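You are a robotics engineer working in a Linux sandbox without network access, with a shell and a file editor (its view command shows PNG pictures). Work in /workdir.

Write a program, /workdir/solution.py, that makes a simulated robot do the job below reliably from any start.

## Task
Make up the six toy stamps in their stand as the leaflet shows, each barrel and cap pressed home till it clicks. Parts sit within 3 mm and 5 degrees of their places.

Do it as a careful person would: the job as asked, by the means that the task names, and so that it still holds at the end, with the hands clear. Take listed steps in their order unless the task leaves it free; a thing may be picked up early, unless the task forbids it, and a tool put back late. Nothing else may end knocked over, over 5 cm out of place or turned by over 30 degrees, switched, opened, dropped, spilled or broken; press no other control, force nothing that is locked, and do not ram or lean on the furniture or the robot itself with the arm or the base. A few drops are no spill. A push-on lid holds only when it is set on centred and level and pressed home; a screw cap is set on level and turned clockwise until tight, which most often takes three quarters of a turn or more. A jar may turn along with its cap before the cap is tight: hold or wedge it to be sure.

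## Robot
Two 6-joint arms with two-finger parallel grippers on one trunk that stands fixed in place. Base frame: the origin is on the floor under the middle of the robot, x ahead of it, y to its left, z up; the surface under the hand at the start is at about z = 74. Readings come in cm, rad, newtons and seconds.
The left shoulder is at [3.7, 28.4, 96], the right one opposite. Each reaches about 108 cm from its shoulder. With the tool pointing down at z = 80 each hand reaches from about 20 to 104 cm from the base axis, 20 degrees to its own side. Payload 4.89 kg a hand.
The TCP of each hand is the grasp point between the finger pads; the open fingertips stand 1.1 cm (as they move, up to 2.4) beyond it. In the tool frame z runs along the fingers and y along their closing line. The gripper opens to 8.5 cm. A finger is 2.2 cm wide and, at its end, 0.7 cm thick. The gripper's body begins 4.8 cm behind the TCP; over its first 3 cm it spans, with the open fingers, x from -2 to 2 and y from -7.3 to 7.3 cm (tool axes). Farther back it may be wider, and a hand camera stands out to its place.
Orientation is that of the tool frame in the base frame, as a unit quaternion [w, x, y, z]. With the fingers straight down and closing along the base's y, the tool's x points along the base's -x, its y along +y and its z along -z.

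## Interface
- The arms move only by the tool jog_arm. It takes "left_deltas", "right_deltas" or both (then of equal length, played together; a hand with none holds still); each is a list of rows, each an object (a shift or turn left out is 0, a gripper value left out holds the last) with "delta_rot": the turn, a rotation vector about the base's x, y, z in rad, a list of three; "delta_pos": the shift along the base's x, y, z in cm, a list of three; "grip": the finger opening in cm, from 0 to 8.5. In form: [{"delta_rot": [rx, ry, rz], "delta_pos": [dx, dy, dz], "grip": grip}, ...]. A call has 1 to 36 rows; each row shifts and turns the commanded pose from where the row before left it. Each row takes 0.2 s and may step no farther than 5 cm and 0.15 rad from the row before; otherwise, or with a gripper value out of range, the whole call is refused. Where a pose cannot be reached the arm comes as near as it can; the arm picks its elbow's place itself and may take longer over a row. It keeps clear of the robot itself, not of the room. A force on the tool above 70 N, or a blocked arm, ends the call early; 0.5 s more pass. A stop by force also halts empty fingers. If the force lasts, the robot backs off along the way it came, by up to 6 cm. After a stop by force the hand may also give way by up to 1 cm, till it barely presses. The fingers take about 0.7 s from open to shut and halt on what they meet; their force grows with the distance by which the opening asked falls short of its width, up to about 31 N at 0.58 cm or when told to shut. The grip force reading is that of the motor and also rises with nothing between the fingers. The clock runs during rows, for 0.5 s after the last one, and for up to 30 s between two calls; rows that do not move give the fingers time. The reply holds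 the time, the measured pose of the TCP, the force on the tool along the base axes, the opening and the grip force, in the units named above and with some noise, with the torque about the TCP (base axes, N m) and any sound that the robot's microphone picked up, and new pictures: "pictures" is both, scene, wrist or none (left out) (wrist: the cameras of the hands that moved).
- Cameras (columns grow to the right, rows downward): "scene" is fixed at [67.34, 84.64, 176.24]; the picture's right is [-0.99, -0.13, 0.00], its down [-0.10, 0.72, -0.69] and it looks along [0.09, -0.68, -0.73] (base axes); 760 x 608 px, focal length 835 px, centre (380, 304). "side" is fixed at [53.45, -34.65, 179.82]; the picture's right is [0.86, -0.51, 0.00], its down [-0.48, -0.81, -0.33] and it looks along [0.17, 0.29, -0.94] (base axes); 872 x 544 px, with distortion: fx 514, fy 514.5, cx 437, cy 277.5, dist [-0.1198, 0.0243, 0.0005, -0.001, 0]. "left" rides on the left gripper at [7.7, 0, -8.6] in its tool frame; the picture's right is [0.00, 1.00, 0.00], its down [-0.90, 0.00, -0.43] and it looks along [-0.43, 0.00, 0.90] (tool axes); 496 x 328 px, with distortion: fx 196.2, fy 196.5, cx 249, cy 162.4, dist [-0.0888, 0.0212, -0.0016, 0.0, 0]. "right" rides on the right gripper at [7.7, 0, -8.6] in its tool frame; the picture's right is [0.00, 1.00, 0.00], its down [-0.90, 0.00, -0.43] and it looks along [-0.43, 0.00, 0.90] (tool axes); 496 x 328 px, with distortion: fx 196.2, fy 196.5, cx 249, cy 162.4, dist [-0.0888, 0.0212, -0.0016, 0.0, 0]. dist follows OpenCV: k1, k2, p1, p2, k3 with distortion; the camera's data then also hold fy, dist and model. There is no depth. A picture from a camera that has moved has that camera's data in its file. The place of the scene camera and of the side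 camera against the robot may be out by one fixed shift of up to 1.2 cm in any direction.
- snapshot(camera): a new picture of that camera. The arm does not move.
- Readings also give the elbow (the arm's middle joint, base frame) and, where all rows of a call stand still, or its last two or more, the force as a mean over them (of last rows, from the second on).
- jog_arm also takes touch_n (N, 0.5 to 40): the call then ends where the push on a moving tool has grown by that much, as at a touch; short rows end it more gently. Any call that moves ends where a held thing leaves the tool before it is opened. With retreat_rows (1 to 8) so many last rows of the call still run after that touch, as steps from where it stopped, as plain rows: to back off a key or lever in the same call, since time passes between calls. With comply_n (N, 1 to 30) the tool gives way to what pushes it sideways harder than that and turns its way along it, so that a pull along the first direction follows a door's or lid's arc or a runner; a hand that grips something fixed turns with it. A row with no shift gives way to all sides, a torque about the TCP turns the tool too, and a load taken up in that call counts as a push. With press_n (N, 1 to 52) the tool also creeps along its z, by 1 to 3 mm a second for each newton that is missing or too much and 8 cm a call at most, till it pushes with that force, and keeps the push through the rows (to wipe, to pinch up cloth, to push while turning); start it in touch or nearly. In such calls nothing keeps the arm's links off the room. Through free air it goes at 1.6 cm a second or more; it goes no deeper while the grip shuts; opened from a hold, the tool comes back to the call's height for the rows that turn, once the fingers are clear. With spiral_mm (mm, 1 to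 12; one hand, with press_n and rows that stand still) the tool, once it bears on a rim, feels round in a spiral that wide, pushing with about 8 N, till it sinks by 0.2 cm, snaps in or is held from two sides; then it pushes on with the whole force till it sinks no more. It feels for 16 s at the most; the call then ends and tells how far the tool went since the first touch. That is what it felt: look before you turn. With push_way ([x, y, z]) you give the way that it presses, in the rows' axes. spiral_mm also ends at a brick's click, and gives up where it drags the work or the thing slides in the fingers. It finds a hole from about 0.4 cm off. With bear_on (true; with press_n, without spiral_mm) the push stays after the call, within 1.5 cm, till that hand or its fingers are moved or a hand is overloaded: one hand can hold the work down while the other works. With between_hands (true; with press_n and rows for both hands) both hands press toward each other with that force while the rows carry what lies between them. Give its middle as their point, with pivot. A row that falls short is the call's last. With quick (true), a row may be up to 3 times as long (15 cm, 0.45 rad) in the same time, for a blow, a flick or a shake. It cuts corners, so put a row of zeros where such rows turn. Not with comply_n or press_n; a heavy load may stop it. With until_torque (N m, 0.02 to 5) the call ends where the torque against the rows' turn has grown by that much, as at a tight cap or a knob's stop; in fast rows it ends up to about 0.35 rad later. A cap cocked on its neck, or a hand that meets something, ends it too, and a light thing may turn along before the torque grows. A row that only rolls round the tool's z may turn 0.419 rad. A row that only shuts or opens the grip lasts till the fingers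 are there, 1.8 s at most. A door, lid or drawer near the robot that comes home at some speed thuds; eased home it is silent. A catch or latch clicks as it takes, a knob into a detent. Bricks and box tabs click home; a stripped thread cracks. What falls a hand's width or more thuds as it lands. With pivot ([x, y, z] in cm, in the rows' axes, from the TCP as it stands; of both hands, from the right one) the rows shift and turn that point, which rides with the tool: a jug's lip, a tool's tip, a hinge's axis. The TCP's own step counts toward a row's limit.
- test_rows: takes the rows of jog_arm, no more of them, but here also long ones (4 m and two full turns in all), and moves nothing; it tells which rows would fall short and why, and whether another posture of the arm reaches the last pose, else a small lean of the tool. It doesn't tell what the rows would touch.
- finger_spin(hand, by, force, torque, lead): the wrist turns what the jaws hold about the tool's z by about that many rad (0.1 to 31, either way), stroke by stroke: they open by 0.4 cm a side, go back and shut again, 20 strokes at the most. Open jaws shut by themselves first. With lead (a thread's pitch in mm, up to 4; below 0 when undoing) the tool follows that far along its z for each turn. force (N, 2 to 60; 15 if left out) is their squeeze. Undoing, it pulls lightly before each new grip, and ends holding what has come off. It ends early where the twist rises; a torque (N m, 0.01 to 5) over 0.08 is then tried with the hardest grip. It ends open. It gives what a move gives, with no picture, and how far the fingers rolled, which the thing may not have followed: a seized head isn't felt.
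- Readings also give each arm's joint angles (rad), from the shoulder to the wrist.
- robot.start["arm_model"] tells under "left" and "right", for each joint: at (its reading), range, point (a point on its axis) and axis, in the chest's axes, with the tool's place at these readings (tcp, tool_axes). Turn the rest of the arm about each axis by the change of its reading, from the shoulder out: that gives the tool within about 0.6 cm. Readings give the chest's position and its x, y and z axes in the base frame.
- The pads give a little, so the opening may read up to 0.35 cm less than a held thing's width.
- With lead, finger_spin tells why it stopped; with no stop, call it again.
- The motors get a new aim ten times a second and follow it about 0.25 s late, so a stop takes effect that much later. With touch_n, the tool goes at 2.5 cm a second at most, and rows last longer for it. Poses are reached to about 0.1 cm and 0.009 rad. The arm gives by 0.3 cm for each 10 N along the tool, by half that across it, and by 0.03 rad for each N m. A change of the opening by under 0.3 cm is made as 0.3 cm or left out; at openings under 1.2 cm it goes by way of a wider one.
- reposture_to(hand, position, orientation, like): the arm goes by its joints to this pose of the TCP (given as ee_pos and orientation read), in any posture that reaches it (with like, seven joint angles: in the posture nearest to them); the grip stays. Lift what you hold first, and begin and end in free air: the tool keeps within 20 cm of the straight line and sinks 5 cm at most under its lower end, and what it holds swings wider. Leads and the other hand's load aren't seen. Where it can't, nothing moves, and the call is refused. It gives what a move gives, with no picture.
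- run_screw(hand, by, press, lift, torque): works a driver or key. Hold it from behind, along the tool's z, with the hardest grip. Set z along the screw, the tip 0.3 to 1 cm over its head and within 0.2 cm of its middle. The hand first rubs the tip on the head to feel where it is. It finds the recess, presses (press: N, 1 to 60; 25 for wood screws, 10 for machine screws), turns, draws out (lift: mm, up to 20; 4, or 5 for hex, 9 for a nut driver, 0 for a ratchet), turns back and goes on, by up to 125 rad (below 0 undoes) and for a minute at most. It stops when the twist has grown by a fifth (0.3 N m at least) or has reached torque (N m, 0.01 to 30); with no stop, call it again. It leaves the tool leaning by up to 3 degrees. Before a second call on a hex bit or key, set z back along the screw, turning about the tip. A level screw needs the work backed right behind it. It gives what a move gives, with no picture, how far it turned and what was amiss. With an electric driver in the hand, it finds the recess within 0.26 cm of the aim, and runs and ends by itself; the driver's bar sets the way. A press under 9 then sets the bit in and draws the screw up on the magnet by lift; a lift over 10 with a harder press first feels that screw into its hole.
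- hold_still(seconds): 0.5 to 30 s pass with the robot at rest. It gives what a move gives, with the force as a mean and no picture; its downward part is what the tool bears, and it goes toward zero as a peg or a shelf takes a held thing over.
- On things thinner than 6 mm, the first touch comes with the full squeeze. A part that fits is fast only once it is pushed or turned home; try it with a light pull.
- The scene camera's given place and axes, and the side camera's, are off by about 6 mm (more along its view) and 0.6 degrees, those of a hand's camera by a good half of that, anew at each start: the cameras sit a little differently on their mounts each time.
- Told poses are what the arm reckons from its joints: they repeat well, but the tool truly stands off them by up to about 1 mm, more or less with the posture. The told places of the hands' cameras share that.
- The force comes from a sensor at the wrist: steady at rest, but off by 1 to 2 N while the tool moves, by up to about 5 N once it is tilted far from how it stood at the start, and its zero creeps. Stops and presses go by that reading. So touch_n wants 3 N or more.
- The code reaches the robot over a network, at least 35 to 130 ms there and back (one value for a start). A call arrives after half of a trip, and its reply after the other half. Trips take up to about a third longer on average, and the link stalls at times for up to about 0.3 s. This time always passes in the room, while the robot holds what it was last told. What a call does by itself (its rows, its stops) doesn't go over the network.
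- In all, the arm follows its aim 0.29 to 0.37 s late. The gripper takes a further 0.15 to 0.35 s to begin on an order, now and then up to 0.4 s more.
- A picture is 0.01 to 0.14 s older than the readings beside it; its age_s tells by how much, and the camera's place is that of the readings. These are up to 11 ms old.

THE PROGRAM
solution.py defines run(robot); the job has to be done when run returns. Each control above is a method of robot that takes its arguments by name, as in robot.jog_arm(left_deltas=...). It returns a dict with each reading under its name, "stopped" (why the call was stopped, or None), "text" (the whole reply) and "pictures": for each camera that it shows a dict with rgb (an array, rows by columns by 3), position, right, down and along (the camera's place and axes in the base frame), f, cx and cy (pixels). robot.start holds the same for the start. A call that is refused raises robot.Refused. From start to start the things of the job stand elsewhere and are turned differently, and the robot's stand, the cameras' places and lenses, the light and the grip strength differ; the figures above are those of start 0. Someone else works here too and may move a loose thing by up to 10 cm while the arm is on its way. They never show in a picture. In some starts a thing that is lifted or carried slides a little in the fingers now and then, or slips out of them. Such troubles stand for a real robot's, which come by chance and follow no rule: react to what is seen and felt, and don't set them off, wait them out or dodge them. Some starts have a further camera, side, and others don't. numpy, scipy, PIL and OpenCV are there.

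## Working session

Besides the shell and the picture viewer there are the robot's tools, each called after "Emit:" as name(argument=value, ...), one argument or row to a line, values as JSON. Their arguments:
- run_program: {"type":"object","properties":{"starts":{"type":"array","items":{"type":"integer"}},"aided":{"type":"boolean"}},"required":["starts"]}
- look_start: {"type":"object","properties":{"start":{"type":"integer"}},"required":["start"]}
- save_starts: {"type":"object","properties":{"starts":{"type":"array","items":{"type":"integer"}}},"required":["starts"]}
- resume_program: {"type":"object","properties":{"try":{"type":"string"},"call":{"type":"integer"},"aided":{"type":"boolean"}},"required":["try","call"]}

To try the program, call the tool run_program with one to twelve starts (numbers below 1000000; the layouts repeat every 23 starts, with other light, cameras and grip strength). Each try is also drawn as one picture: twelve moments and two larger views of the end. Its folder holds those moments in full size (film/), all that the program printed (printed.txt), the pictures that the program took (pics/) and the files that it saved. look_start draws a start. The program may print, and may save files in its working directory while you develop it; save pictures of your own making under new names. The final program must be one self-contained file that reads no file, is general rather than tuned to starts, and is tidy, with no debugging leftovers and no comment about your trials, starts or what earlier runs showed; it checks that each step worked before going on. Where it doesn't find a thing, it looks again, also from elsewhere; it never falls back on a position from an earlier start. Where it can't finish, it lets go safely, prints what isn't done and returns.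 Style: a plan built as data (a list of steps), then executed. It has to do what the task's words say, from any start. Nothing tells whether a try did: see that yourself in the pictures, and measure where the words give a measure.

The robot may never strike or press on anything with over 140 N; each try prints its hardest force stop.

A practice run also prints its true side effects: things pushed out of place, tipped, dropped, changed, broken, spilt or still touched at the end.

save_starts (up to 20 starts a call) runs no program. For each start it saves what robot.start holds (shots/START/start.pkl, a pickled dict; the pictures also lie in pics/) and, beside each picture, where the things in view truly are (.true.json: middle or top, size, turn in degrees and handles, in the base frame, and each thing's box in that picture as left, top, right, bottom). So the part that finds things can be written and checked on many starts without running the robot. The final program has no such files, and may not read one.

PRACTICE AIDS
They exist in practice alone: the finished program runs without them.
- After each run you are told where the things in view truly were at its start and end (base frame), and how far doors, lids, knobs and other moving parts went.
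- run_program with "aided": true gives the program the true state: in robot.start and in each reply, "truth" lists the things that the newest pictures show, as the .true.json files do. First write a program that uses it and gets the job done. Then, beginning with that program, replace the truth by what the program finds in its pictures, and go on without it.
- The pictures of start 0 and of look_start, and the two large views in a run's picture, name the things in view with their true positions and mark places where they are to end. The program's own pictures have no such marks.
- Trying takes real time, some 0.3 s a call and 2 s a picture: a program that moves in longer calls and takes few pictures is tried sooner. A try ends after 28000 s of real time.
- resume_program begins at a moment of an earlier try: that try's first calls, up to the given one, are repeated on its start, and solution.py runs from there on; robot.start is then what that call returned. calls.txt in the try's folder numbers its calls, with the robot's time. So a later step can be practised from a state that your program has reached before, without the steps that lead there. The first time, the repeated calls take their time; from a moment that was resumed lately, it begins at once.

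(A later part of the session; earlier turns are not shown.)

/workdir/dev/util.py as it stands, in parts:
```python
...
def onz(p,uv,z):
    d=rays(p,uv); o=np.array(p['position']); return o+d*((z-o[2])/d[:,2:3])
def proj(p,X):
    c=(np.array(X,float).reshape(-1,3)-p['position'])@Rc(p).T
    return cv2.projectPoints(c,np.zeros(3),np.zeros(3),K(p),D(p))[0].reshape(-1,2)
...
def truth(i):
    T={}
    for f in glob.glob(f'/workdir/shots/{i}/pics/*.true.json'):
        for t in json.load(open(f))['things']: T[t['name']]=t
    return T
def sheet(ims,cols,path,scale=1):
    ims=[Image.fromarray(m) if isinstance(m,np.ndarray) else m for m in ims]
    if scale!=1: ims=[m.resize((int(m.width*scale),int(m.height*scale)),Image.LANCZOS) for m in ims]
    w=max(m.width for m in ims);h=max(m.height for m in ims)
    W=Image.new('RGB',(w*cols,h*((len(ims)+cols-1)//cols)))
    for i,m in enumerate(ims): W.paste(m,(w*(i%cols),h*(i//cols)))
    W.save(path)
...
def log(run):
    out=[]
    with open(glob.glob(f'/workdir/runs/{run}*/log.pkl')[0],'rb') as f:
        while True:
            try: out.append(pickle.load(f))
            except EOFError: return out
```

Emit:
run_program(
  starts=[1,2,5,6,8,11,12,16,18,20,21,22],
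  aided=true,
)

```text
start 1: the program ran to its end; ended at 70 s after 27 calls; force stops 0; side effects: none; picture: runs/005_start1/film.png
truly, at the start (base frame, cm): red dust cup middle [79.2, 27.8, 75.5], turned 114.0 degrees; orange dust cup middle [71.2, 8.7, 75.5], turned -142.0 degrees; yellow dust cup middle [71.0, -5.0, 75.5], turned 41.0 degrees; green dust cup middle [86.3, 22.8, 75.5], turned 11.0 degrees; blue dust cup middle [70.7, 30.0, 75.5], turned -48.0 degrees; purple dust cup middle [96.3, 16.3, 75.5], turned -86.0 degrees; red stamp barrel middle [83.2, -31.7, 76.2], turned 142.0 degrees; red picture cap middle [71.5, 20.5, 75.3], turned -116.0 degrees; orange stamp barrel middle [83.8, -16.4, 76.2], turned 174.0 degrees; orange picture cap middle [97.2, 3.1, 75.3], turned -13.0 degrees; yellow stamp barrel middle [91.3, -15.0, 76.2], turned -24.0 degrees; yellow picture cap middle [89.9, 13.5, 75.3], turned 35.0 degrees; green stamp barrel middle [94.9, -7.6, 76.2], turned -60.0 degrees; green picture cap middle [96.2, -35.8, 75.1], turned -9.0 degrees; blue stamp barrel middle [92.5, 22.3, 76.2], turned 102.0 degrees; blue picture cap middle [77.6, -14.6, 75.3], turned 3.0 degrees
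truly, at the end (base frame, cm): red dust cup middle [79.2, 27.8, 75.5], turned 114.0 degrees; orange dust cup middle [71.2, 8.7, 75.5], turned -142.0 degrees; yellow dust cup middle [71.0, -5.0, 75.5], turned 41.0 degrees; green dust cup middle [86.3, 22.8, 75.5], turned 11.0 degrees; blue dust cup middle [70.7, 30.0, 75.5], turned -48.0 degrees; purple dust cup middle [96.3, 16.3, 75.5], turned -86.0 degrees; red stamp barrel middle [83.2, -31.7, 76.2], turned 142.0 degrees; red picture cap middle [71.5, 20.5, 75.3], turned -116.0 degrees; orange stamp barrel middle [83.8, -16.4, 76.2], turned 174.0 degrees; orange picture cap middle [97.2, 3.1, 75.3], turned -13.0 degrees; yellow stamp barrel middle [91.3, -15.0, 76.2], turned -24.0 degrees; yellow picture cap middle [89.9, 13.5, 75.3], turned 35.0 degrees; green stamp barrel middle [94.9, -7.6, 76.2], turned -60.0 degrees; green picture cap middle [96.2, -35.8, 75.1], turned -9.0 degrees; blue stamp barrel middle [92.5, 22.3, 76.2], turned 102.0 degrees; blue picture cap middle [77.6, -14.6, 75.3], turned 3.0 degrees

start 2: the program ran to its end; ended at 72 s after 27 calls; force stops 0; side effects: none; picture: runs/005_start2/film.png
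truly, at the start (base frame, cm): red dust cup middle [76.7, 25.8, 75.5], turned 92.0 degrees; orange dust cup middle [77.5, 10.2, 75.5], turned -90.0 degrees; yellow dust cup middle [64.5, -35.0, 75.5], turned -52.0 degrees; green dust cup middle [77.3, 18.9, 75.5], turned 50.0 degrees; blue dust cup middle [70.7, 25.7, 75.5], turned 156.0 degrees; purple dust cup middle [84.9, 17.9, 75.5], turned 22.0 degrees; red stamp barrel middle [80.4, -53.8, 75.6], turned -76.0 degrees; red picture cap middle [66.6, 2.9, 75.3], turned -167.0 degrees; orange stamp barrel middle [92.5, -3.3, 76.2], turned -124.0 degrees; orange picture cap middle [70.9, -21.3, 75.3], turned -163.0 degrees; yellow stamp barrel middle [88.4, -25.0, 76.2], turned -166.0 degrees; yellow picture cap middle [83.5, 26.7, 75.3], turned -74.0 degrees; green stamp barrel middle [81.4, -25.1, 76.2], turned 138.0 degrees; green picture cap middle [91.7, -18.9, 75.3], turned -121.0 degrees; blue stamp barrel middle [64.6, 12.0, 76.2], turned -62.0 degrees; blue picture cap middle [91.9, -39.5, 75.3], turned -13.0 degrees
truly, at the end (base frame, cm): red dust cup middle [76.7, 25.8, 75.5], turned 92.0 degrees; orange dust cup middle [77.5, 10.2, 75.5], turned -90.0 degrees; yellow dust cup middle [64.5, -35.0, 75.5], turned -52.0 degrees; green dust cup middle [77.3, 18.9, 75.5], turned 50.0 degrees; blue dust cup middle [70.7, 25.7, 75.5], turned 156.0 degrees; purple dust cup middle [84.9, 17.9, 75.5], turned 22.0 degrees; red stamp barrel middle [80.4, -53.8, 75.6], turned -76.0 degrees; red picture cap middle [66.6, 2.9, 75.3], turned -167.0 degrees; orange stamp barrel middle [92.5, -3.3, 76.2], turned -124.0 degrees; orange picture cap middle [70.9, -21.3, 75.3], turned -163.0 degrees; yellow stamp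 barrel middle [88.4, -25.0, 76.2], turned -166.0 degrees; yellow picture cap middle [83.5, 26.7, 75.3], turned -74.0 degrees; green stamp barrel middle [81.4, -25.1, 76.2], turned 138.0 degrees; green picture cap middle [91.7, -18.9, 75.3], turned -121.0 degrees; blue stamp barrel middle [64.6, 12.0, 76.2], turned -62.0 degrees; blue picture cap middle [91.9, -39.5, 75.3], turned -13.0 degrees

start 5: the program ran to its end; ended at 71 s after 27 calls; force stops 0; side effects: none; picture: runs/005_start5/film.png
truly, at the start (base frame, cm): red dust cup middle [64.5, 15.8, 75.5], turned -95.0 degrees; orange dust cup middle [87.9, 11.7, 75.5], turned 104.0 degrees; yellow dust cup middle [90.3, -33.4, 75.5], turned 146.0 degrees; green dust cup middle [82.8, 18.7, 75.5], turned -144.0 degrees; blue dust cup middle [71.4, 24.2, 75.5], turned -90.0 degrees; purple dust cup middle [68.9, 7.2, 75.5], turned -125.0 degrees; red stamp barrel middle [67.4, -47.2, 75.6], turned 66.0 degrees; red picture cap middle [69.7, 14.6, 75.3], turned -29.0 degrees; orange stamp barrel middle [71.8, -26.9, 76.2], turned 161.0 degrees; orange picture cap middle [84.8, -40.3, 75.2], turned 72.0 degrees; yellow stamp barrel middle [66.0, -27.1, 76.2], turned 166.0 degrees; yellow picture cap middle [92.6, 3.8, 75.3], turned 3.0 degrees; green stamp barrel middle [65.0, -21.1, 76.2], turned 10.0 degrees; green picture cap middle [81.8, -22.4, 75.3], turned 163.0 degrees; blue stamp barrel middle [79.9, 24.7, 76.2], turned -56.0 degrees; blue picture cap middle [92.9, -16.6, 75.3], turned 131.0 degrees
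truly, at the end (base frame, cm): red dust cup middle [64.5, 15.8, 75.5], turned -95.0 degrees; orange dust cup middle [87.9, 11.7, 75.5], turned 104.0 degrees; yellow dust cup middle [90.3, -33.4, 75.5], turned 146.0 degrees; green dust cup middle [82.8, 18.7, 75.5], turned -144.0 degrees; blue dust cup middle [71.4, 24.2, 75.5], turned -90.0 degrees; purple dust cup middle [68.9, 7.2, 75.5], turned -125.0 degrees; red stamp barrel middle [67.4, -47.2, 75.6], turned 66.0 degrees; red picture cap middle [69.7, 14.6, 75.3], turned -29.0 degrees; orange stamp barrel middle [71.8, -26.9, 76.2], turned 161.0 degrees; orange picture cap middle [84.8, -40.3, 75.2], turned 72.0 degrees; yellow stamp barrel middle [66.0, -27.1, 76.2], turned 166.0 degrees; yellow picture cap middle [92.6, 3.8, 75.3], turned 3.0 degrees; green stamp barrel middle [65.0, -21.1, 76.2], turned 10.0 degrees; green picture cap middle [81.8, -22.4, 75.3], turned 163.0 degrees; blue stamp barrel middle [79.9, 24.7, 76.2], turned -56.0 degrees; blue picture cap middle [92.9, -16.6, 75.3], turned 131.0 degrees

start 6: the program ran to its end; ended at 73 s after 27 calls; force stops 0; side effects: none; picture: runs/005_start6/film.png
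truly, at the start (base frame, cm): red dust cup middle [65.2, 11.5, 75.5], turned -13.0 degrees; orange dust cup middle [65.9, 21.5, 75.5], turned -81.0 degrees; yellow dust cup middle [92.1, -21.6, 75.5], turned 121.0 degrees; green dust cup middle [76.5, 10.6, 75.5], turned -127.0 degrees; blue dust cup middle [73.6, 20.8, 75.5], turned 43.0 degrees; purple dust cup middle [83.9, 10.3, 75.5], turned -58.0 degrees; red stamp barrel middle [78.1, -46.3, 75.8], turned -135.0 degrees; red picture cap middle [91.5, 6.7, 75.3], turned -105.0 degrees; orange stamp barrel middle [69.7, -37.2, 76.2], turned -51.0 degrees; orange picture cap middle [63.6, 0.9, 75.3], turned 126.0 degrees; yellow stamp barrel middle [85.3, -46.1, 75.9], turned -111.0 degrees; yellow picture cap middle [70.0, -0.4, 75.3], turned 7.0 degrees; green stamp barrel middle [71.0, -54.4, 75.6], turned 132.0 degrees; green picture cap middle [74.5, -22.8, 75.3], turned 92.0 degrees; blue stamp barrel middle [70.9, 14.9, 76.2], turned -13.0 degrees; blue picture cap middle [66.0, -18.3, 75.3], turned -62.0 degrees
truly, at the end (base frame, cm): red dust cup middle [65.2, 11.5, 75.5], turned -13.0 degrees; orange dust cup middle [65.9, 21.5, 75.5], turned -81.0 degrees; yellow dust cup middle [92.1, -21.6, 75.5], turned 121.0 degrees; green dust cup middle [76.5, 10.6, 75.5], turned -127.0 degrees; blue dust cup middle [73.6, 20.8, 75.5], turned 43.0 degrees; purple dust cup middle [83.9, 10.3, 75.5], turned -58.0 degrees; red stamp barrel middle [78.1, -46.3, 75.8], turned -135.0 degrees; red picture cap middle [91.5, 6.7, 75.3], turned -105.0 degrees; orange stamp barrel middle [69.7, -37.2, 76.2], turned -51.0 degrees; orange picture cap middle [63.6, 0.9, 75.3], turned 126.0 degrees; yellow stamp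 barrel middle [85.3, -46.1, 75.9], turned -111.0 degrees; yellow picture cap middle [70.0, -0.4, 75.3], turned 7.0 degrees; green stamp barrel middle [71.0, -54.4, 75.6], turned 132.0 degrees; green picture cap middle [74.5, -22.8, 75.3], turned 92.0 degrees; blue stamp barrel middle [70.9, 14.9, 76.2], turned -13.0 degrees; blue picture cap middle [66.0, -18.3, 75.3], turned -62.0 degrees

start 8: the program ran to its end; ended at 78 s after 27 calls; force stops 0; side effects: none; picture: runs/005_start8/film.png
truly, at the start (base frame, cm): red dust cup middle [81.8, 29.0, 75.5], turned -94.0 degrees; orange dust cup middle [76.5, 14.7, 75.5], turned -156.0 degrees; yellow dust cup middle [68.0, -8.4, 75.5], turned 63.0 degrees; green dust cup middle [87.8, 27.9, 75.5], turned -129.0 degrees; blue dust cup middle [64.7, 30.0, 75.5], turned 64.0 degrees; purple dust cup middle [70.0, 23.8, 75.5], turned 95.0 degrees; red stamp barrel middle [79.7, -30.9, 76.2], turned -42.0 degrees; red picture cap middle [69.7, 9.8, 75.3], turned -73.0 degrees; orange stamp barrel middle [93.6, -9.9, 76.2], turned -126.0 degrees; orange picture cap middle [63.7, 1.2, 75.3], turned 124.0 degrees; yellow stamp barrel middle [69.7, -15.8, 76.2], turned -54.0 degrees; yellow picture cap middle [90.2, 9.1, 75.3], turned 70.0 degrees; green stamp barrel middle [65.4, -28.8, 76.2], turned -71.0 degrees; green picture cap middle [93.2, 2.0, 75.3], turned -5.0 degrees; blue stamp barrel middle [69.6, 18.3, 76.2], turned 23.0 degrees; blue picture cap middle [91.5, -35.5, 75.1], turned -153.0 degrees
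truly, at the end (base frame, cm): red dust cup middle [81.8, 29.0, 75.5], turned -94.0 degrees; orange dust cup middle [76.5, 14.7, 75.5], turned -156.0 degrees; yellow dust cup middle [68.0, -8.4, 75.5], turned 63.0 degrees; green dust cup middle [87.8, 27.9, 75.5], turned -129.0 degrees; blue dust cup middle [64.7, 30.0, 75.5], turned 64.0 degrees; purple dust cup middle [70.0, 23.8, 75.5], turned 95.0 degrees; red stamp barrel middle [79.7, -30.9, 76.2], turned -42.0 degrees; red picture cap middle [69.7, 9.8, 75.3], turned -73.0 degrees; orange stamp barrel middle [93.6, -9.9, 76.2], turned -126.0 degrees; orange picture cap middle [63.7, 1.2, 75.3], turned 124.0 degrees; yellow stamp barrel middle [69.7, -15.8, 76.2], turned -54.0 degrees; yellow picture cap middle [90.2, 9.1, 75.3], turned 70.0 degrees; green stamp barrel middle [65.4, -28.8, 76.2], turned -71.0 degrees; green picture cap middle [93.2, 2.0, 75.3], turned -5.0 degrees; blue stamp barrel middle [69.6, 18.3, 76.2], turned 23.0 degrees; blue picture cap middle [91.5, -35.5, 75.1], turned -153.0 degrees

start 11: the program ran to its end; ended at 76 s after 27 calls; force stops 0; side effects: none; picture: runs/005_start11/film.png
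truly, at the start (base frame, cm): red dust cup middle [79.9, 34.2, 75.5], turned -90.0 degrees; orange dust cup middle [80.1, 21.8, 75.5], turned 37.0 degrees; yellow dust cup middle [75.1, -11.4, 75.5], turned 0.0 degrees; green dust cup middle [78.7, 27.2, 75.5], turned -90.0 degrees; blue dust cup middle [93.0, 32.6, 75.5], turned 174.0 degrees; purple dust cup middle [69.2, 28.8, 75.5], turned -177.0 degrees; red stamp barrel middle [66.4, -17.8, 76.2], turned -47.0 degrees; red picture cap middle [64.4, 18.9, 75.3], turned 139.0 degrees; orange stamp barrel middle [80.4, -34.4, 75.6], turned 37.0 degrees; orange picture cap middle [68.6, 9.9, 75.3], turned -59.0 degrees; yellow stamp barrel middle [69.7, 0.9, 76.2], turned 45.0 degrees; yellow picture cap middle [92.9, 14.9, 75.3], turned 70.0 degrees; green stamp barrel middle [67.6, -23.6, 76.2], turned -178.0 degrees; green picture cap middle [77.3, -22.1, 75.3], turned 38.0 degrees; blue stamp barrel middle [71.8, 18.4, 76.2], turned 109.0 degrees; blue picture cap middle [92.7, -28.8, 75.3], turned -143.0 degrees
truly, at the end (base frame, cm): red dust cup middle [79.9, 34.2, 75.5], turned -90.0 degrees; orange dust cup middle [80.1, 21.8, 75.5], turned 37.0 degrees; yellow dust cup middle [75.1, -11.4, 75.5], turned 0.0 degrees; green dust cup middle [78.7, 27.2, 75.5], turned -90.0 degrees; blue dust cup middle [93.0, 32.6, 75.5], turned 174.0 degrees; purple dust cup middle [69.2, 28.8, 75.5], turned -177.0 degrees; red stamp barrel middle [66.4, -17.8, 76.2], turned -47.0 degrees; red picture cap middle [64.4, 18.9, 75.3], turned 139.0 degrees; orange stamp barrel middle [80.4, -34.4, 75.6], turned 37.0 degrees; orange picture cap middle [68.6, 9.9, 75.3], turned -59.0 degrees; yellow stamp barrel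 middle [69.7, 0.9, 76.2], turned 45.0 degrees; yellow picture cap middle [92.9, 14.9, 75.3], turned 70.0 degrees; green stamp barrel middle [67.6, -23.6, 76.2], turned -178.0 degrees; green picture cap middle [77.3, -22.1, 75.3], turned 38.0 degrees; blue stamp barrel middle [71.8, 18.4, 76.2], turned 109.0 degrees; blue picture cap middle [92.7, -28.8, 75.3], turned -143.0 degrees

start 12: the program ran to its end; ended at 77 s after 27 calls; force stops 0; side effects: none; picture: runs/005_start12/film.png
truly, at the start (base frame, cm): red dust cup middle [82.3, 23.2, 75.5], turned -48.0 degrees; orange dust cup middle [77.3, 13.5, 75.5], turned 73.0 degrees; yellow dust cup middle [85.9, -36.4, 75.5], turned -91.0 degrees; green dust cup middle [91.8, 4.2, 75.5], turned -30.0 degrees; blue dust cup middle [66.7, 9.4, 75.5], turned -68.0 degrees; purple dust cup middle [64.4, 21.9, 75.5], turned -144.0 degrees; red stamp barrel middle [99.3, -30.1, 75.6], turned -148.0 degrees; red picture cap middle [72.1, 11.9, 75.3], turned 96.0 degrees; orange stamp barrel middle [63.7, -7.6, 76.2], turned 128.0 degrees; orange picture cap middle [94.8, -18.3, 75.1], turned 1.0 degrees; yellow stamp barrel middle [65.3, -38.3, 76.2], turned 47.0 degrees; yellow picture cap middle [67.4, 2.9, 75.3], turned 90.0 degrees; green stamp barrel middle [73.9, -27.2, 76.2], turned 76.0 degrees; green picture cap middle [82.2, -17.7, 75.3], turned -37.0 degrees; blue stamp barrel middle [86.0, 11.8, 76.2], turned 20.0 degrees; blue picture cap middle [88.7, -21.8, 75.3], turned -59.0 degrees
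truly, at the end (base frame, cm): red dust cup middle [82.3, 23.2, 75.5], turned -48.0 degrees; orange dust cup middle [77.3, 13.5, 75.5], turned 73.0 degrees; yellow dust cup middle [85.9, -36.4, 75.5], turned -91.0 degrees; green dust cup middle [91.8, 4.2, 75.5], turned -30.0 degrees; blue dust cup middle [66.7, 9.4, 75.5], turned -68.0 degrees; purple dust cup middle [64.4, 21.9, 75.5], turned -144.0 degrees; red stamp barrel middle [99.3, -30.1, 75.6], turned -148.0 degrees; red picture cap middle [72.1, 11.9, 75.3], turned 96.0 degrees; orange stamp barrel middle [63.7, -7.6, 76.2], turned 128.0 degrees; orange picture cap middle [94.8, -18.3, 75.1], turned 1.0 degrees; yellow stamp barrel middle [65.3, -38.3, 76.2], turned 47.0 degrees; yellow picture cap middle [67.4, 2.9, 75.3], turned 90.0 degrees; green stamp barrel middle [73.9, -27.2, 76.2], turned 76.0 degrees; green picture cap middle [82.2, -17.7, 75.3], turned -37.0 degrees; blue stamp barrel middle [86.0, 11.8, 76.2], turned 20.0 degrees; blue picture cap middle [88.7, -21.8, 75.3], turned -59.0 degrees

start 16: the program ran to its end; ended at 74 s after 27 calls; force stops 0; side effects: none; picture: runs/005_start16/film.png
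truly, at the start (base frame, cm): red dust cup middle [79.9, 24.2, 75.5], turned -90.0 degrees; orange dust cup middle [77.7, 17.0, 75.5], turned 94.0 degrees; yellow dust cup middle [87.2, -26.9, 75.5], turned -77.0 degrees; green dust cup middle [92.2, 7.0, 75.5], turned 163.0 degrees; blue dust cup middle [73.7, 24.3, 75.5], turned 139.0 degrees; purple dust cup middle [87.2, 25.9, 75.5], turned -105.0 degrees; red stamp barrel middle [89.8, -6.6, 76.2], turned 92.0 degrees; red picture cap middle [72.6, 8.9, 75.3], turned -42.0 degrees; orange stamp barrel middle [100.7, -33.5, 75.6], turned 140.0 degrees; orange picture cap middle [91.7, -18.5, 75.3], turned 6.0 degrees; yellow stamp barrel middle [61.8, 3.3, 75.9], turned 135.0 degrees; yellow picture cap middle [84.3, 12.3, 75.3], turned 1.0 degrees; green stamp barrel middle [73.6, -34.6, 76.2], turned -9.0 degrees; green picture cap middle [69.4, -2.3, 75.3], turned -152.0 degrees; blue stamp barrel middle [65.2, 18.4, 76.2], turned -23.0 degrees; blue picture cap middle [63.4, -31.4, 75.3], turned 142.0 degrees
truly, at the end (base frame, cm): red dust cup middle [79.9, 24.2, 75.5], turned -90.0 degrees; orange dust cup middle [77.7, 17.0, 75.5], turned 94.0 degrees; yellow dust cup middle [87.2, -26.9, 75.5], turned -77.0 degrees; green dust cup middle [92.2, 7.0, 75.5], turned 163.0 degrees; blue dust cup middle [73.7, 24.3, 75.5], turned 139.0 degrees; purple dust cup middle [87.2, 25.9, 75.5], turned -105.0 degrees; red stamp barrel middle [89.8, -6.6, 76.2], turned 92.0 degrees; red picture cap middle [72.6, 8.9, 75.3], turned -42.0 degrees; orange stamp barrel middle [100.7, -33.5, 75.6], turned 140.0 degrees; orange picture cap middle [91.7, -18.5, 75.3], turned 6.0 degrees; yellow stamp barrel middle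 [61.8, 3.3, 75.9], turned 135.0 degrees; yellow picture cap middle [84.3, 12.3, 75.3], turned 1.0 degrees; green stamp barrel middle [73.6, -34.6, 76.2], turned -9.0 degrees; green picture cap middle [69.4, -2.3, 75.3], turned -152.0 degrees; blue stamp barrel middle [65.2, 18.4, 76.2], turned -23.0 degrees; blue picture cap middle [63.4, -31.4, 75.3], turned 142.0 degrees

start 18: the program ran to its end; ended at 78 s after 27 calls; force stops 0; side effects: none; picture: runs/005_start18/film.png
truly, at the start (base frame, cm): red dust cup middle [65.9, 33.2, 75.5], turned -94.0 degrees; orange dust cup middle [76.7, 19.2, 75.5], turned 54.0 degrees; yellow dust cup middle [92.1, -7.0, 75.5], turned -16.0 degrees; green dust cup middle [77.7, 35.0, 75.5], turned -164.0 degrees; blue dust cup middle [77.8, 26.9, 75.5], turned 117.0 degrees; purple dust cup middle [90.8, 16.9, 75.5], turned -79.0 degrees; red stamp barrel middle [96.3, 2.9, 75.6], turned 65.0 degrees; red picture cap middle [66.1, 26.9, 75.3], turned 32.0 degrees; orange stamp barrel middle [76.8, -18.9, 76.2], turned 33.0 degrees; orange picture cap middle [62.5, -9.0, 75.1], turned 47.0 degrees; yellow stamp barrel middle [66.4, 1.1, 76.2], turned 1.0 degrees; yellow picture cap middle [71.6, 29.3, 75.3], turned -19.0 degrees; green stamp barrel middle [67.7, -29.2, 76.2], turned 25.0 degrees; green picture cap middle [69.6, 7.0, 75.3], turned -177.0 degrees; blue stamp barrel middle [69.4, 17.8, 76.2], turned -34.0 degrees; blue picture cap middle [81.9, -12.1, 75.3], turned 71.0 degrees
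truly, at the end (base frame, cm): red dust cup middle [65.9, 33.2, 75.5], turned -94.0 degrees; orange dust cup middle [76.7, 19.2, 75.5], turned 54.0 degrees; yellow dust cup middle [92.1, -7.0, 75.5], turned -16.0 degrees; green dust cup middle [77.7, 35.0, 75.5], turned -164.0 degrees; blue dust cup middle [77.8, 26.9, 75.5], turned 117.0 degrees; purple dust cup middle [90.8, 16.9, 75.5], turned -79.0 degrees; red stamp barrel middle [96.3, 2.9, 75.6], turned 65.0 degrees; red picture cap middle [66.1, 26.9, 75.3], turned 32.0 degrees; orange stamp barrel middle [76.8, -18.9, 76.2], turned 33.0 degrees; orange picture cap middle [62.5, -9.0, 75.1], turned 47.0 degrees; yellow stamp barrel middle [66.4, 1.1, 76.2], turned 1.0 degrees; yellow picture cap middle [71.6, 29.3, 75.3], turned -19.0 degrees; green stamp barrel middle [67.7, -29.2, 76.2], turned 25.0 degrees; green picture cap middle [69.6, 7.0, 75.3], turned -177.0 degrees; blue stamp barrel middle [69.4, 17.8, 76.2], turned -34.0 degrees; blue picture cap middle [81.9, -12.1, 75.3], turned 71.0 degrees

start 20: the program ran to its end; ended at 74 s after 27 calls; force stops 0; side effects: none; picture: runs/005_start20/film.png
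truly, at the start (base frame, cm): red dust cup middle [80.3, 22.0, 75.5], turned 147.0 degrees; orange dust cup middle [72.5, 23.0, 75.5], turned -112.0 degrees; yellow dust cup middle [69.0, -40.2, 75.4], turned -118.0 degrees; green dust cup middle [87.6, 19.1, 75.5], turned -2.0 degrees; blue dust cup middle [73.8, 5.4, 75.5], turned -4.0 degrees; purple dust cup middle [83.7, 9.0, 75.5], turned 158.0 degrees; red stamp barrel middle [96.5, -11.0, 76.2], turned -176.0 degrees; red picture cap middle [71.8, 15.7, 75.3], turned 147.0 degrees; orange stamp barrel middle [88.9, -28.2, 76.2], turned 48.0 degrees; orange picture cap middle [67.7, 4.6, 75.2], turned -3.0 degrees; yellow stamp barrel middle [72.4, -5.1, 76.2], turned -86.0 degrees; yellow picture cap middle [97.0, 6.2, 75.3], turned -71.0 degrees; green stamp barrel middle [98.5, -5.4, 76.2], turned 118.0 degrees; green picture cap middle [79.9, -36.6, 75.3], turned 60.0 degrees; blue stamp barrel middle [78.0, 10.3, 76.2], turned -79.0 degrees; blue picture cap middle [95.5, -40.7, 75.1], turned -56.0 degrees
truly, at the end (base frame, cm): red dust cup middle [80.3, 22.0, 75.5], turned 147.0 degrees; orange dust cup middle [72.5, 23.0, 75.5], turned -112.0 degrees; yellow dust cup middle [69.0, -40.2, 75.4], turned -118.0 degrees; green dust cup middle [87.6, 19.1, 75.5], turned -2.0 degrees; blue dust cup middle [73.8, 5.4, 75.5], turned -4.0 degrees; purple dust cup middle [83.7, 9.0, 75.5], turned 158.0 degrees; red stamp barrel middle [96.5, -11.0, 76.2], turned -176.0 degrees; red picture cap middle [71.8, 15.7, 75.3], turned 147.0 degrees; orange stamp barrel middle [88.9, -28.2, 76.2], turned 48.0 degrees; orange picture cap middle [67.7, 4.6, 75.2], turned -3.0 degrees; yellow stamp barrel middle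 [72.4, -5.1, 76.2], turned -86.0 degrees; yellow picture cap middle [97.0, 6.2, 75.3], turned -71.0 degrees; green stamp barrel middle [98.5, -5.4, 76.2], turned 118.0 degrees; green picture cap middle [79.9, -36.6, 75.3], turned 60.0 degrees; blue stamp barrel middle [78.0, 10.3, 76.2], turned -79.0 degrees; blue picture cap middle [95.5, -40.7, 75.1], turned -56.0 degrees

start 21: the program ran to its end; ended at 76 s after 27 calls; force stops 0; side effects: none; picture: runs/005_start21/film.png
truly, at the start (base frame, cm): red dust cup middle [71.6, 12.0, 75.5], turned -121.0 degrees; orange dust cup middle [89.3, 12.9, 75.5], turned 84.0 degrees; yellow dust cup middle [66.5, -9.4, 75.5], turned 148.0 degrees; green dust cup middle [83.2, 11.9, 75.5], turned -177.0 degrees; blue dust cup middle [64.6, -1.4, 75.5], turned -107.0 degrees; purple dust cup middle [92.9, 4.9, 75.5], turned -41.0 degrees; red stamp barrel middle [92.0, -6.6, 76.2], turned -149.0 degrees; red picture cap middle [64.5, 16.2, 75.3], turned 89.0 degrees; orange stamp barrel middle [61.9, -17.1, 75.8], turned 150.0 degrees; orange picture cap middle [64.5, -31.3, 75.3], turned 57.0 degrees; yellow stamp barrel middle [91.8, -17.0, 76.2], turned 164.0 degrees; yellow picture cap middle [85.0, 19.5, 75.3], turned -98.0 degrees; green stamp barrel middle [85.9, -43.3, 76.2], turned 95.0 degrees; green picture cap middle [64.6, -37.0, 75.3], turned -47.0 degrees; blue stamp barrel middle [77.1, 18.1, 76.2], turned 130.0 degrees; blue picture cap middle [70.8, -42.9, 75.3], turned -53.0 degrees
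truly, at the end (base frame, cm): red dust cup middle [71.6, 12.0, 75.5], turned -121.0 degrees; orange dust cup middle [89.3, 12.9, 75.5], turned 84.0 degrees; yellow dust cup middle [66.5, -9.4, 75.5], turned 148.0 degrees; green dust cup middle [83.2, 11.9, 75.5], turned -177.0 degrees; blue dust cup middle [64.6, -1.4, 75.5], turned -107.0 degrees; purple dust cup middle [92.9, 4.9, 75.5], turned -41.0 degrees; red stamp barrel middle [92.0, -6.6, 76.2], turned -149.0 degrees; red picture cap middle [64.5, 16.2, 75.3], turned 89.0 degrees; orange stamp barrel middle [61.9, -17.1, 75.8], turned 150.0 degrees; orange picture cap middle [64.5, -31.3, 75.3], turned 57.0 degrees; yellow stamp barrel middle [91.8, -17.0, 76.2], turned 164.0 degrees; yellow picture cap middle [85.0, 19.5, 75.3], turned -98.0 degrees; green stamp barrel middle [85.9, -43.3, 76.2], turned 95.0 degrees; green picture cap middle [64.6, -37.0, 75.3], turned -47.0 degrees; blue stamp barrel middle [77.1, 18.1, 76.2], turned 130.0 degrees; blue picture cap middle [70.8, -42.9, 75.3], turned -53.0 degrees

start 22: the program ran to its end; ended at 73 s after 27 calls; force stops 0; side effects: none; picture: runs/005_start22/film.png
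truly, at the start (base frame, cm): red dust cup middle [83.4, 22.6, 75.5], turned 72.0 degrees; orange dust cup middle [75.2, 14.7, 75.5], turned 177.0 degrees; yellow dust cup middle [89.8, -28.9, 75.5], turned -40.0 degrees; green dust cup middle [83.1, 15.2, 75.5], turned 96.0 degrees; blue dust cup middle [64.4, 25.7, 75.5], turned 77.0 degrees; purple dust cup middle [65.6, 3.9, 75.5], turned 3.0 degrees; red stamp barrel middle [78.8, -31.3, 76.2], turned 166.0 degrees; red picture cap middle [92.8, 12.4, 75.3], turned -104.0 degrees; orange stamp barrel middle [60.4, -28.2, 75.6], turned -163.0 degrees; orange picture cap middle [71.5, -38.7, 75.3], turned -84.0 degrees; yellow stamp barrel middle [90.2, -5.5, 76.2], turned 90.0 degrees; yellow picture cap middle [91.2, 19.4, 75.3], turned -88.0 degrees; green stamp barrel middle [63.5, -20.0, 76.2], turned 50.0 degrees; green picture cap middle [72.9, -31.6, 75.3], turned -16.0 degrees; blue stamp barrel middle [92.9, 3.4, 76.2], turned -11.0 degrees; blue picture cap middle [93.6, -35.7, 75.3], turned -72.0 degrees
truly, at the end (base frame, cm): red dust cup middle [83.4, 22.6, 75.5], turned 72.0 degrees; orange dust cup middle [75.2, 14.7, 75.5], turned 177.0 degrees; yellow dust cup middle [89.8, -28.9, 75.5], turned -40.0 degrees; green dust cup middle [83.1, 15.2, 75.5], turned 96.0 degrees; blue dust cup middle [64.4, 25.7, 75.5], turned 77.0 degrees; purple dust cup middle [65.6, 3.9, 75.5], turned 3.0 degrees; red stamp barrel middle [78.8, -31.3, 76.2], turned 166.0 degrees; red picture cap middle [92.8, 12.4, 75.3], turned -104.0 degrees; orange stamp barrel middle [60.4, -28.2, 75.6], turned -163.0 degrees; orange picture cap middle [71.5, -38.7, 75.3], turned -84.0 degrees; yellow stamp barrel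 middle [90.2, -5.5, 76.2], turned 90.0 degrees; yellow picture cap middle [91.2, 19.4, 75.3], turned -88.0 degrees; green stamp barrel middle [63.5, -20.0, 76.2], turned 50.0 degrees; green picture cap middle [72.9, -31.6, 75.3], turned -16.0 degrees; blue stamp barrel middle [92.9, 3.4, 76.2], turned -11.0 degrees; blue picture cap middle [93.6, -35.7, 75.3], turned -72.0 degrees
```

```bash
cd /workdir; ls runs; du -sh runs; df -h . | tail -1
```

```text
003_start0
004_start0
005_start1
005_start11
005_start12
005_start16
005_start18
005_start2
005_start20
005_start21
005_start22
005_start5
005_start6
005_start8
334M	runs
/dev/vda        252G  1.9G   80G   3% /
```

```bash
cd /workdir; cat >> dev/util.py <<'E'
from scipy.spatial.transform import Rotation as Rot
COLL=[1,2,5,6,8,11,12,16,18,20,21,22]
def tool(r,h):
    q=r[h+'_orientation'];T=np.eye(4);T[:3,:3]=Rot.from_quat([*q[1:],q[0]]).as_matrix();T[:3,3]=r[h+'_ee_pos'];return T
def shots(run):
    return [(h,r,p) for n,k,r in log(run)[1:] for h,p in (r.get('pictures') or {}).items() if h in('left','right')]
E
python3 -c "
import sys; sys.path.insert(0,'dev')
from util import *
for i in (1,11):
  for h,r,p in shots(f'005_start{i}/')[::2]:
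    T=tool(r,h); im=cv2.GaussianBlur(p['rgb'].astype('f4'),(0,0),1.5).reshape(-1,3); s=1-im.min(1)/(im.max(1)+1); m=(s<.25)&(im.max(1)>60)
    print(i,h,np.round((p['position']-T[:3,3])@T[:3,:3],2),np.round(p['along']@T[:3,:3],3),np.round(np.median(im[m]/im[m][:,1:2],0),3),np.median(im[m][:,1]).round(),p['age_s'])
ims=[]
for i in COLL:
  S=shots(f'005_start{i}/'); ims+= [S[1][2]['rgb'],S[-2][2]['rgb']]
sheet(ims,4,'v/a.png')
"
```

```text
Traceback (most recent call last):
  File "<string>", line 5, in <module>
    for h,r,p in shots(f'005_start{i}/')[::2]:
                 ~~~~~^^^^^^^^^^^^^^^^^^
  File "/workdir/dev/util.py", line 54, in shots
    return [(h,r,p) for n,k,r in log(run)[1:] for h,p in (r.get('pictures') or {}).items() if h in('left','right')]
                                 ~~~^^^^^
  File "/workdir/dev/util.py", line 45, in log
    with open(glob.glob(f'/workdir/runs/{run}*/log.pkl')[0],'rb') as f:
              ~~~~~~~~~~~~~~~~~~~~~~~~~~~~~~~~~~~~~~~~~~^^^
IndexError: list index out of range
```

View /workdir/v/a.png

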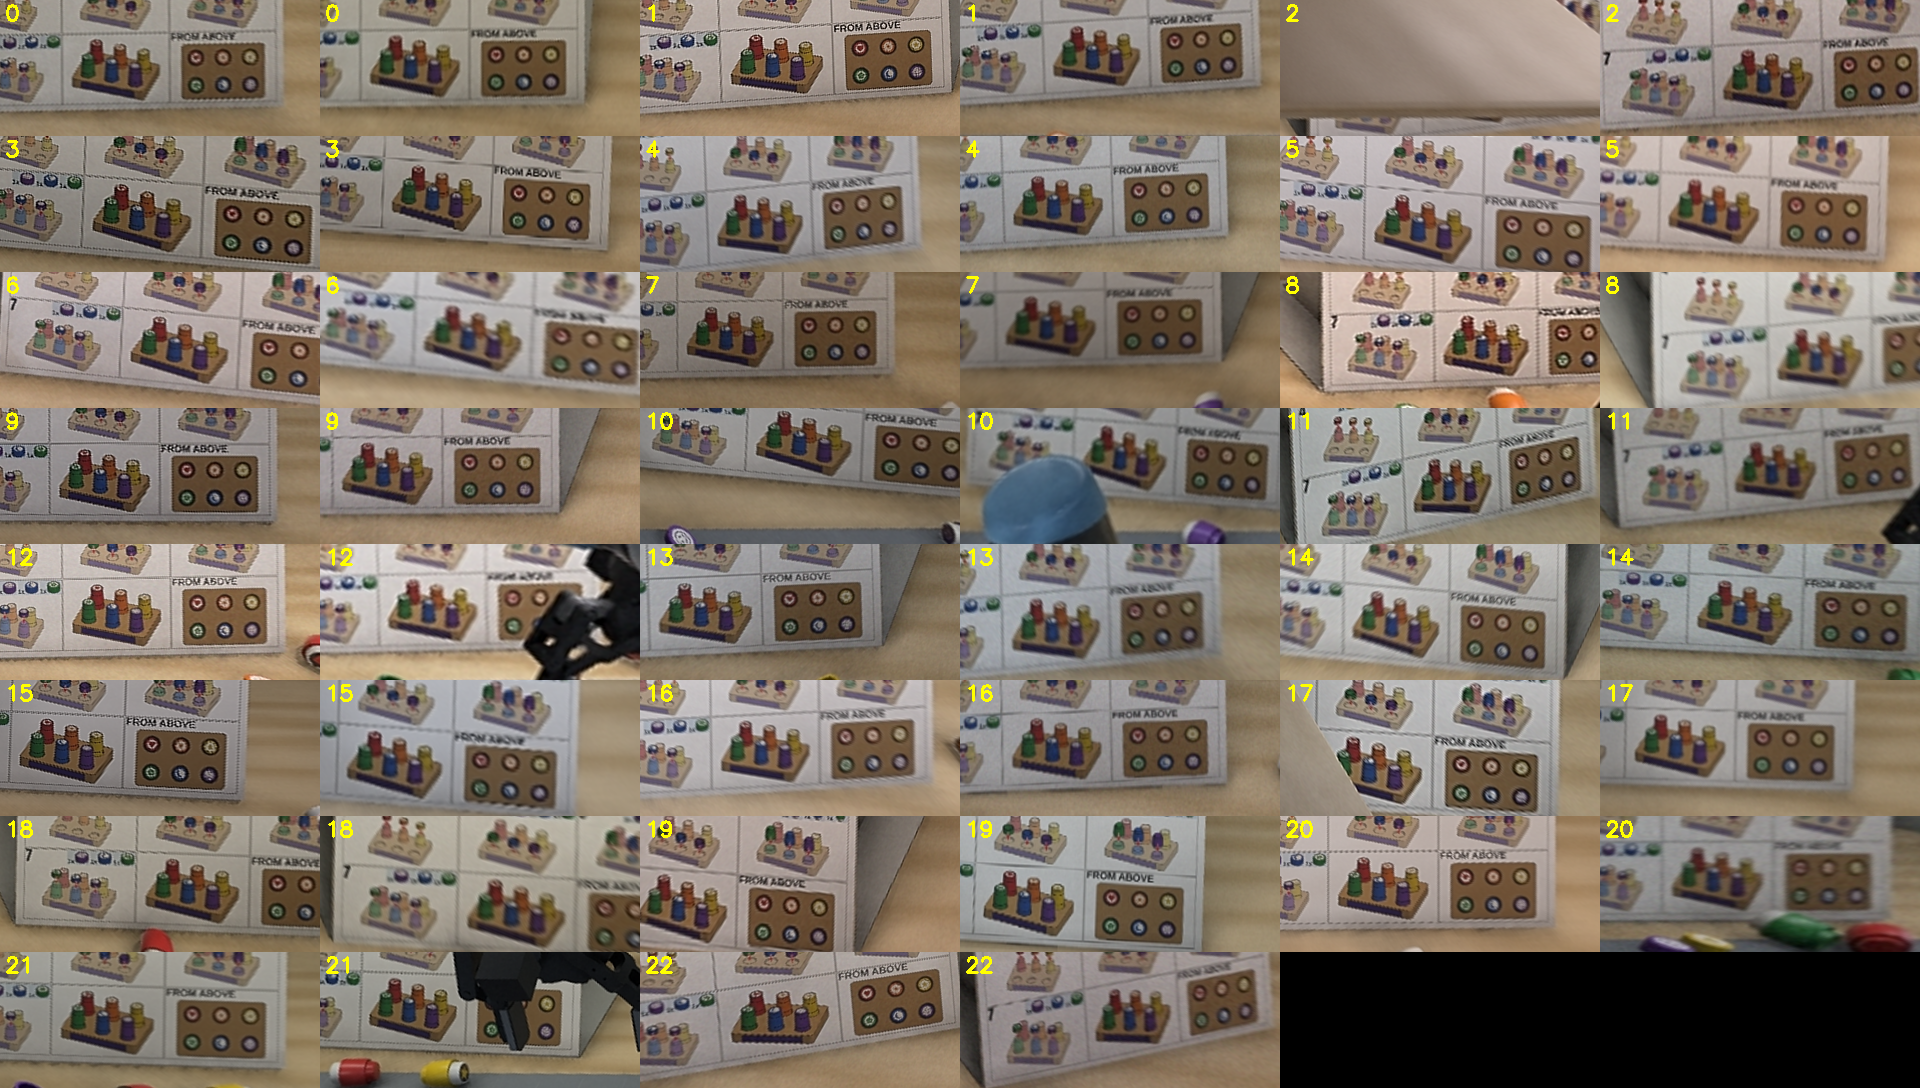

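```bash
cd /workdir; sed -i "s#glob.glob(f'/workdir/runs/{run}\*/log.pkl')\[0\]#f'/workdir/runs/{run}/log.pkl'#" dev/util.py; ls runs/005_start1 | head; python3 -c "
import sys; sys.path.insert(0,'dev')
from util import *
for i in (1,11):
  for h,r,p in shots(f'005_start{i}/')[::3]:
    T=tool(r,h); im=cv2.GaussianBlur(p['rgb'].astype('f4'),(0,0),1.5).reshape(-1,3); s=1-im.min(1)/(im.max(1)+1); m=(s<.25)&(im.max(1)>60)
    print(i,h,np.round((p['position']-T[:3,3])@T[:3,:3],2),np.round(p['along']@T[:3,:3],3),np.round(np.median(im[m]/im[m][:,1:2],0),3),np.median(im[m][:,1]).round(),p['age_s'])
ims=[]
for i in COLL:
  S=shots(f'005_start{i}/'); ims+= [S[-2][2]['rgb']]
sheet(ims,4,'v/a.png')
"
```

```text
calls.txt
film
film.png
log.pkl
pics
printed.txt
solution.py
1 left [ 7.69  0.01 -8.68] [-0.43  -0.     0.903] [1.013 1.    1.004] 94.0 0.049
1 left [ 7.68  0.01 -8.73] [-0.429  0.002  0.903] [1.011 1.    1.019] 89.0 0.023
1 left [ 7.64  0.05 -8.71] [-0.428  0.     0.904] [1.015 1.    1.017] 100.0 0.026
1 left [ 7.68  0.05 -8.67] [-0.432 -0.     0.902] [1.014 1.    1.016] 100.0 0.052
1 right [ 7.78  0.04 -8.45] [-0.43  -0.001  0.903] [0.982 1.    0.981] 106.0 0.037
1 right [ 7.82  0.05 -8.47] [-0.431  0.     0.902] [0.971 1.    1.048] 88.0 0.028
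1 right [ 7.88  0.05 -8.5 ] [-0.431  0.001  0.903] [0.976 1.    1.044] 99.0 0.024
1 right [ 7.79  0.07 -8.49] [-0.43   0.     0.903] [0.971 1.    1.047] 95.0 0.031
11 left [ 7.68 -0.02 -8.67] [-0.43   0.002  0.903] [0.919 1.    1.041] 104.0 0.103
11 left [ 7.63 -0.01 -8.67] [-0.431  0.001  0.903] [0.867 1.    1.111] 103.0 0.091
11 left [ 7.64 -0.   -8.65] [-0.43   0.001  0.903] [0.889 1.    1.076] 106.0 0.094
11 left [ 7.61  0.   -8.68] [-0.429  0.001  0.903] [0.915 1.    1.046] 126.0 0.082
11 right [ 7.58  0.05 -8.47] [-0.431  0.     0.902] [1.019 1.    0.97 ] 93.0 0.11
11 right [ 7.61  0.05 -8.47] [-0.43   0.001  0.903] [0.947 1.    1.054] 82.0 0.082
11 right [ 7.65  0.06 -8.45] [-0.43   0.002  0.903] [0.952 1.    1.052] 86.0 0.095
11 right [ 7.63 -0.05 -8.45] [-0.43   0.001  0.903] [0.958 1.    1.044] 98.0 0.103
```

```bash
cd /workdir; cat > dev/colstat.py <<'E'
import sys; sys.path.insert(0,'dev')
from util import *
acc={}
for i in COLL:
  T=truth(i)
  for h,r,p in shots(f'005_start{i}'):
    im=cv2.GaussianBlur(p['rgb'].astype('f4'),(0,0),.7); f=im.reshape(-1,3); s=1-f.min(1)/(f.max(1)+1); m=(s<.25)&(f.max(1)>60)
    g=np.median(f[m]/f[m][:,1:2],0); im=(im/g).astype('f4'); hsv=cv2.cvtColor(im/255,cv2.COLOR_RGB2HSV); hsv[...,2]/=np.median(f[m][:,1])/255
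    for n,t in T.items():
      c=np.array(t['centre']); d=c-p['position']
      if d@p['along']<.75*np.linalg.norm(d) or np.linalg.norm(d)>35: continue
      u,v=proj(p,c)[0]
      if not(10<u<486 and 10<v<195): continue
      mk=np.zeros(im.shape[:2],'u1'); cv2.circle(mk,(int(u),int(v)),int(1.15*196/(d@p['along'])),1,-1)
      if 'cap' not in n: acc.setdefault(n,[]).append(hsv[mk>0])
    P=onz(p,np.mgrid[0:496:3,0:195:3].reshape(2,-1).T,74); uv=np.mgrid[0:496:3,0:195:3].reshape(2,-1).T
    x=hsv[uv[:,1],uv[:,0]]; c=np.array([t['centre'] for t in T.values()]); far=np.linalg.norm(P[:,None,:2]-c[None,:,:2],axis=2).min(1)>6
    ok=far&(P[:,0]>64)&(P[:,0]<95)&(P[:,1]>-45)&(P[:,1]<30)
    acc.setdefault('wood',[]).append(x[ok&(x[:,1]>.25)&(x[:,0]<70)]); acc.setdefault('mat',[]).append(x[ok&((x[:,1]<.25)|(x[:,0]>70))])
W=np.zeros((400,1440,3),'u1')
for n in sorted(acc):
  a=np.concatenate(acc[n]); H=(a[:,0]+30)%360-30; g=a[:,1]>.45 if n not in('wood','mat') else H<999
  print(n,'H',np.percentile(H[g],[1,10,50,90,99]).round(),'S',np.percentile(a[:,1],[1,10,25,50,90,99,99.9]).round(2),'V',np.percentile(a[:,2],[1,10,50,90]).round(2))
E
python3 dev/colstat.py
```

```text
blue dust cup H [218. 220. 222. 224. 228.] S [0.13 0.22 0.36 0.62 0.9  0.97 0.99] V [0.34 0.47 0.76 1.17]
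blue stamp barrel H [218. 219. 220. 222. 224.] S [0.02 0.09 0.53 0.64 0.7  0.78 0.84] V [0.55 0.96 1.33 1.62]
green dust cup H [122. 125. 130. 135. 154.] S [0.07 0.24 0.35 0.5  0.8  0.9  0.95] V [0.23 0.36 0.61 0.96]
green stamp barrel H [122. 125. 128. 132. 135.] S [0.08 0.35 0.46 0.53 0.57 0.65 0.78] V [0.54 0.78 1.05 1.3 ]
mat H [-18.  36. 211. 261. 317.] S [0.   0.01 0.01 0.02 0.1  0.52 0.68] V [0.44 0.77 1.   1.11]
orange dust cup H [14. 18. 22. 25. 26.] S [0.33 0.51 0.71 0.79 0.98 1.   1.  ] V [0.43 0.68 0.97 1.5 ]
orange stamp barrel H [21. 22. 25. 26. 27.] S [0.08 0.53 0.69 0.77 0.84 0.91 0.96] V [0.87 1.19 1.61 1.93]
purple dust cup H [252. 254. 269. 274. 278.] S [0.1  0.18 0.3  0.49 0.75 0.86 0.9 ] V [0.3  0.4  0.66 1.08]
red dust cup H [-8. -0.  1.  3.  4.] S [0.2  0.36 0.54 0.69 0.91 0.98 0.99] V [0.36 0.5  0.82 1.18]
red stamp barrel H [-1.  0.  2.  3.  7.] S [0.05 0.27 0.57 0.68 0.75 0.78 0.85] V [0.69 0.98 1.38 1.78]
wood H [28. 30. 32. 35. 38.] S [0.28 0.35 0.38 0.41 0.46 0.55 0.7 ] V [0.64 1.12 1.6  1.88]
yellow dust cup H [39. 42. 44. 47. 48.] S [0.35 0.42 0.6  0.8  0.97 1.   1.  ] V [0.56 0.7  0.96 1.39]
yellow stamp barrel H [44. 45. 47. 48. 55.] S [0.07 0.51 0.69 0.77 0.83 0.9  0.96] V [0.72 1.22 1.64 1.94]
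```

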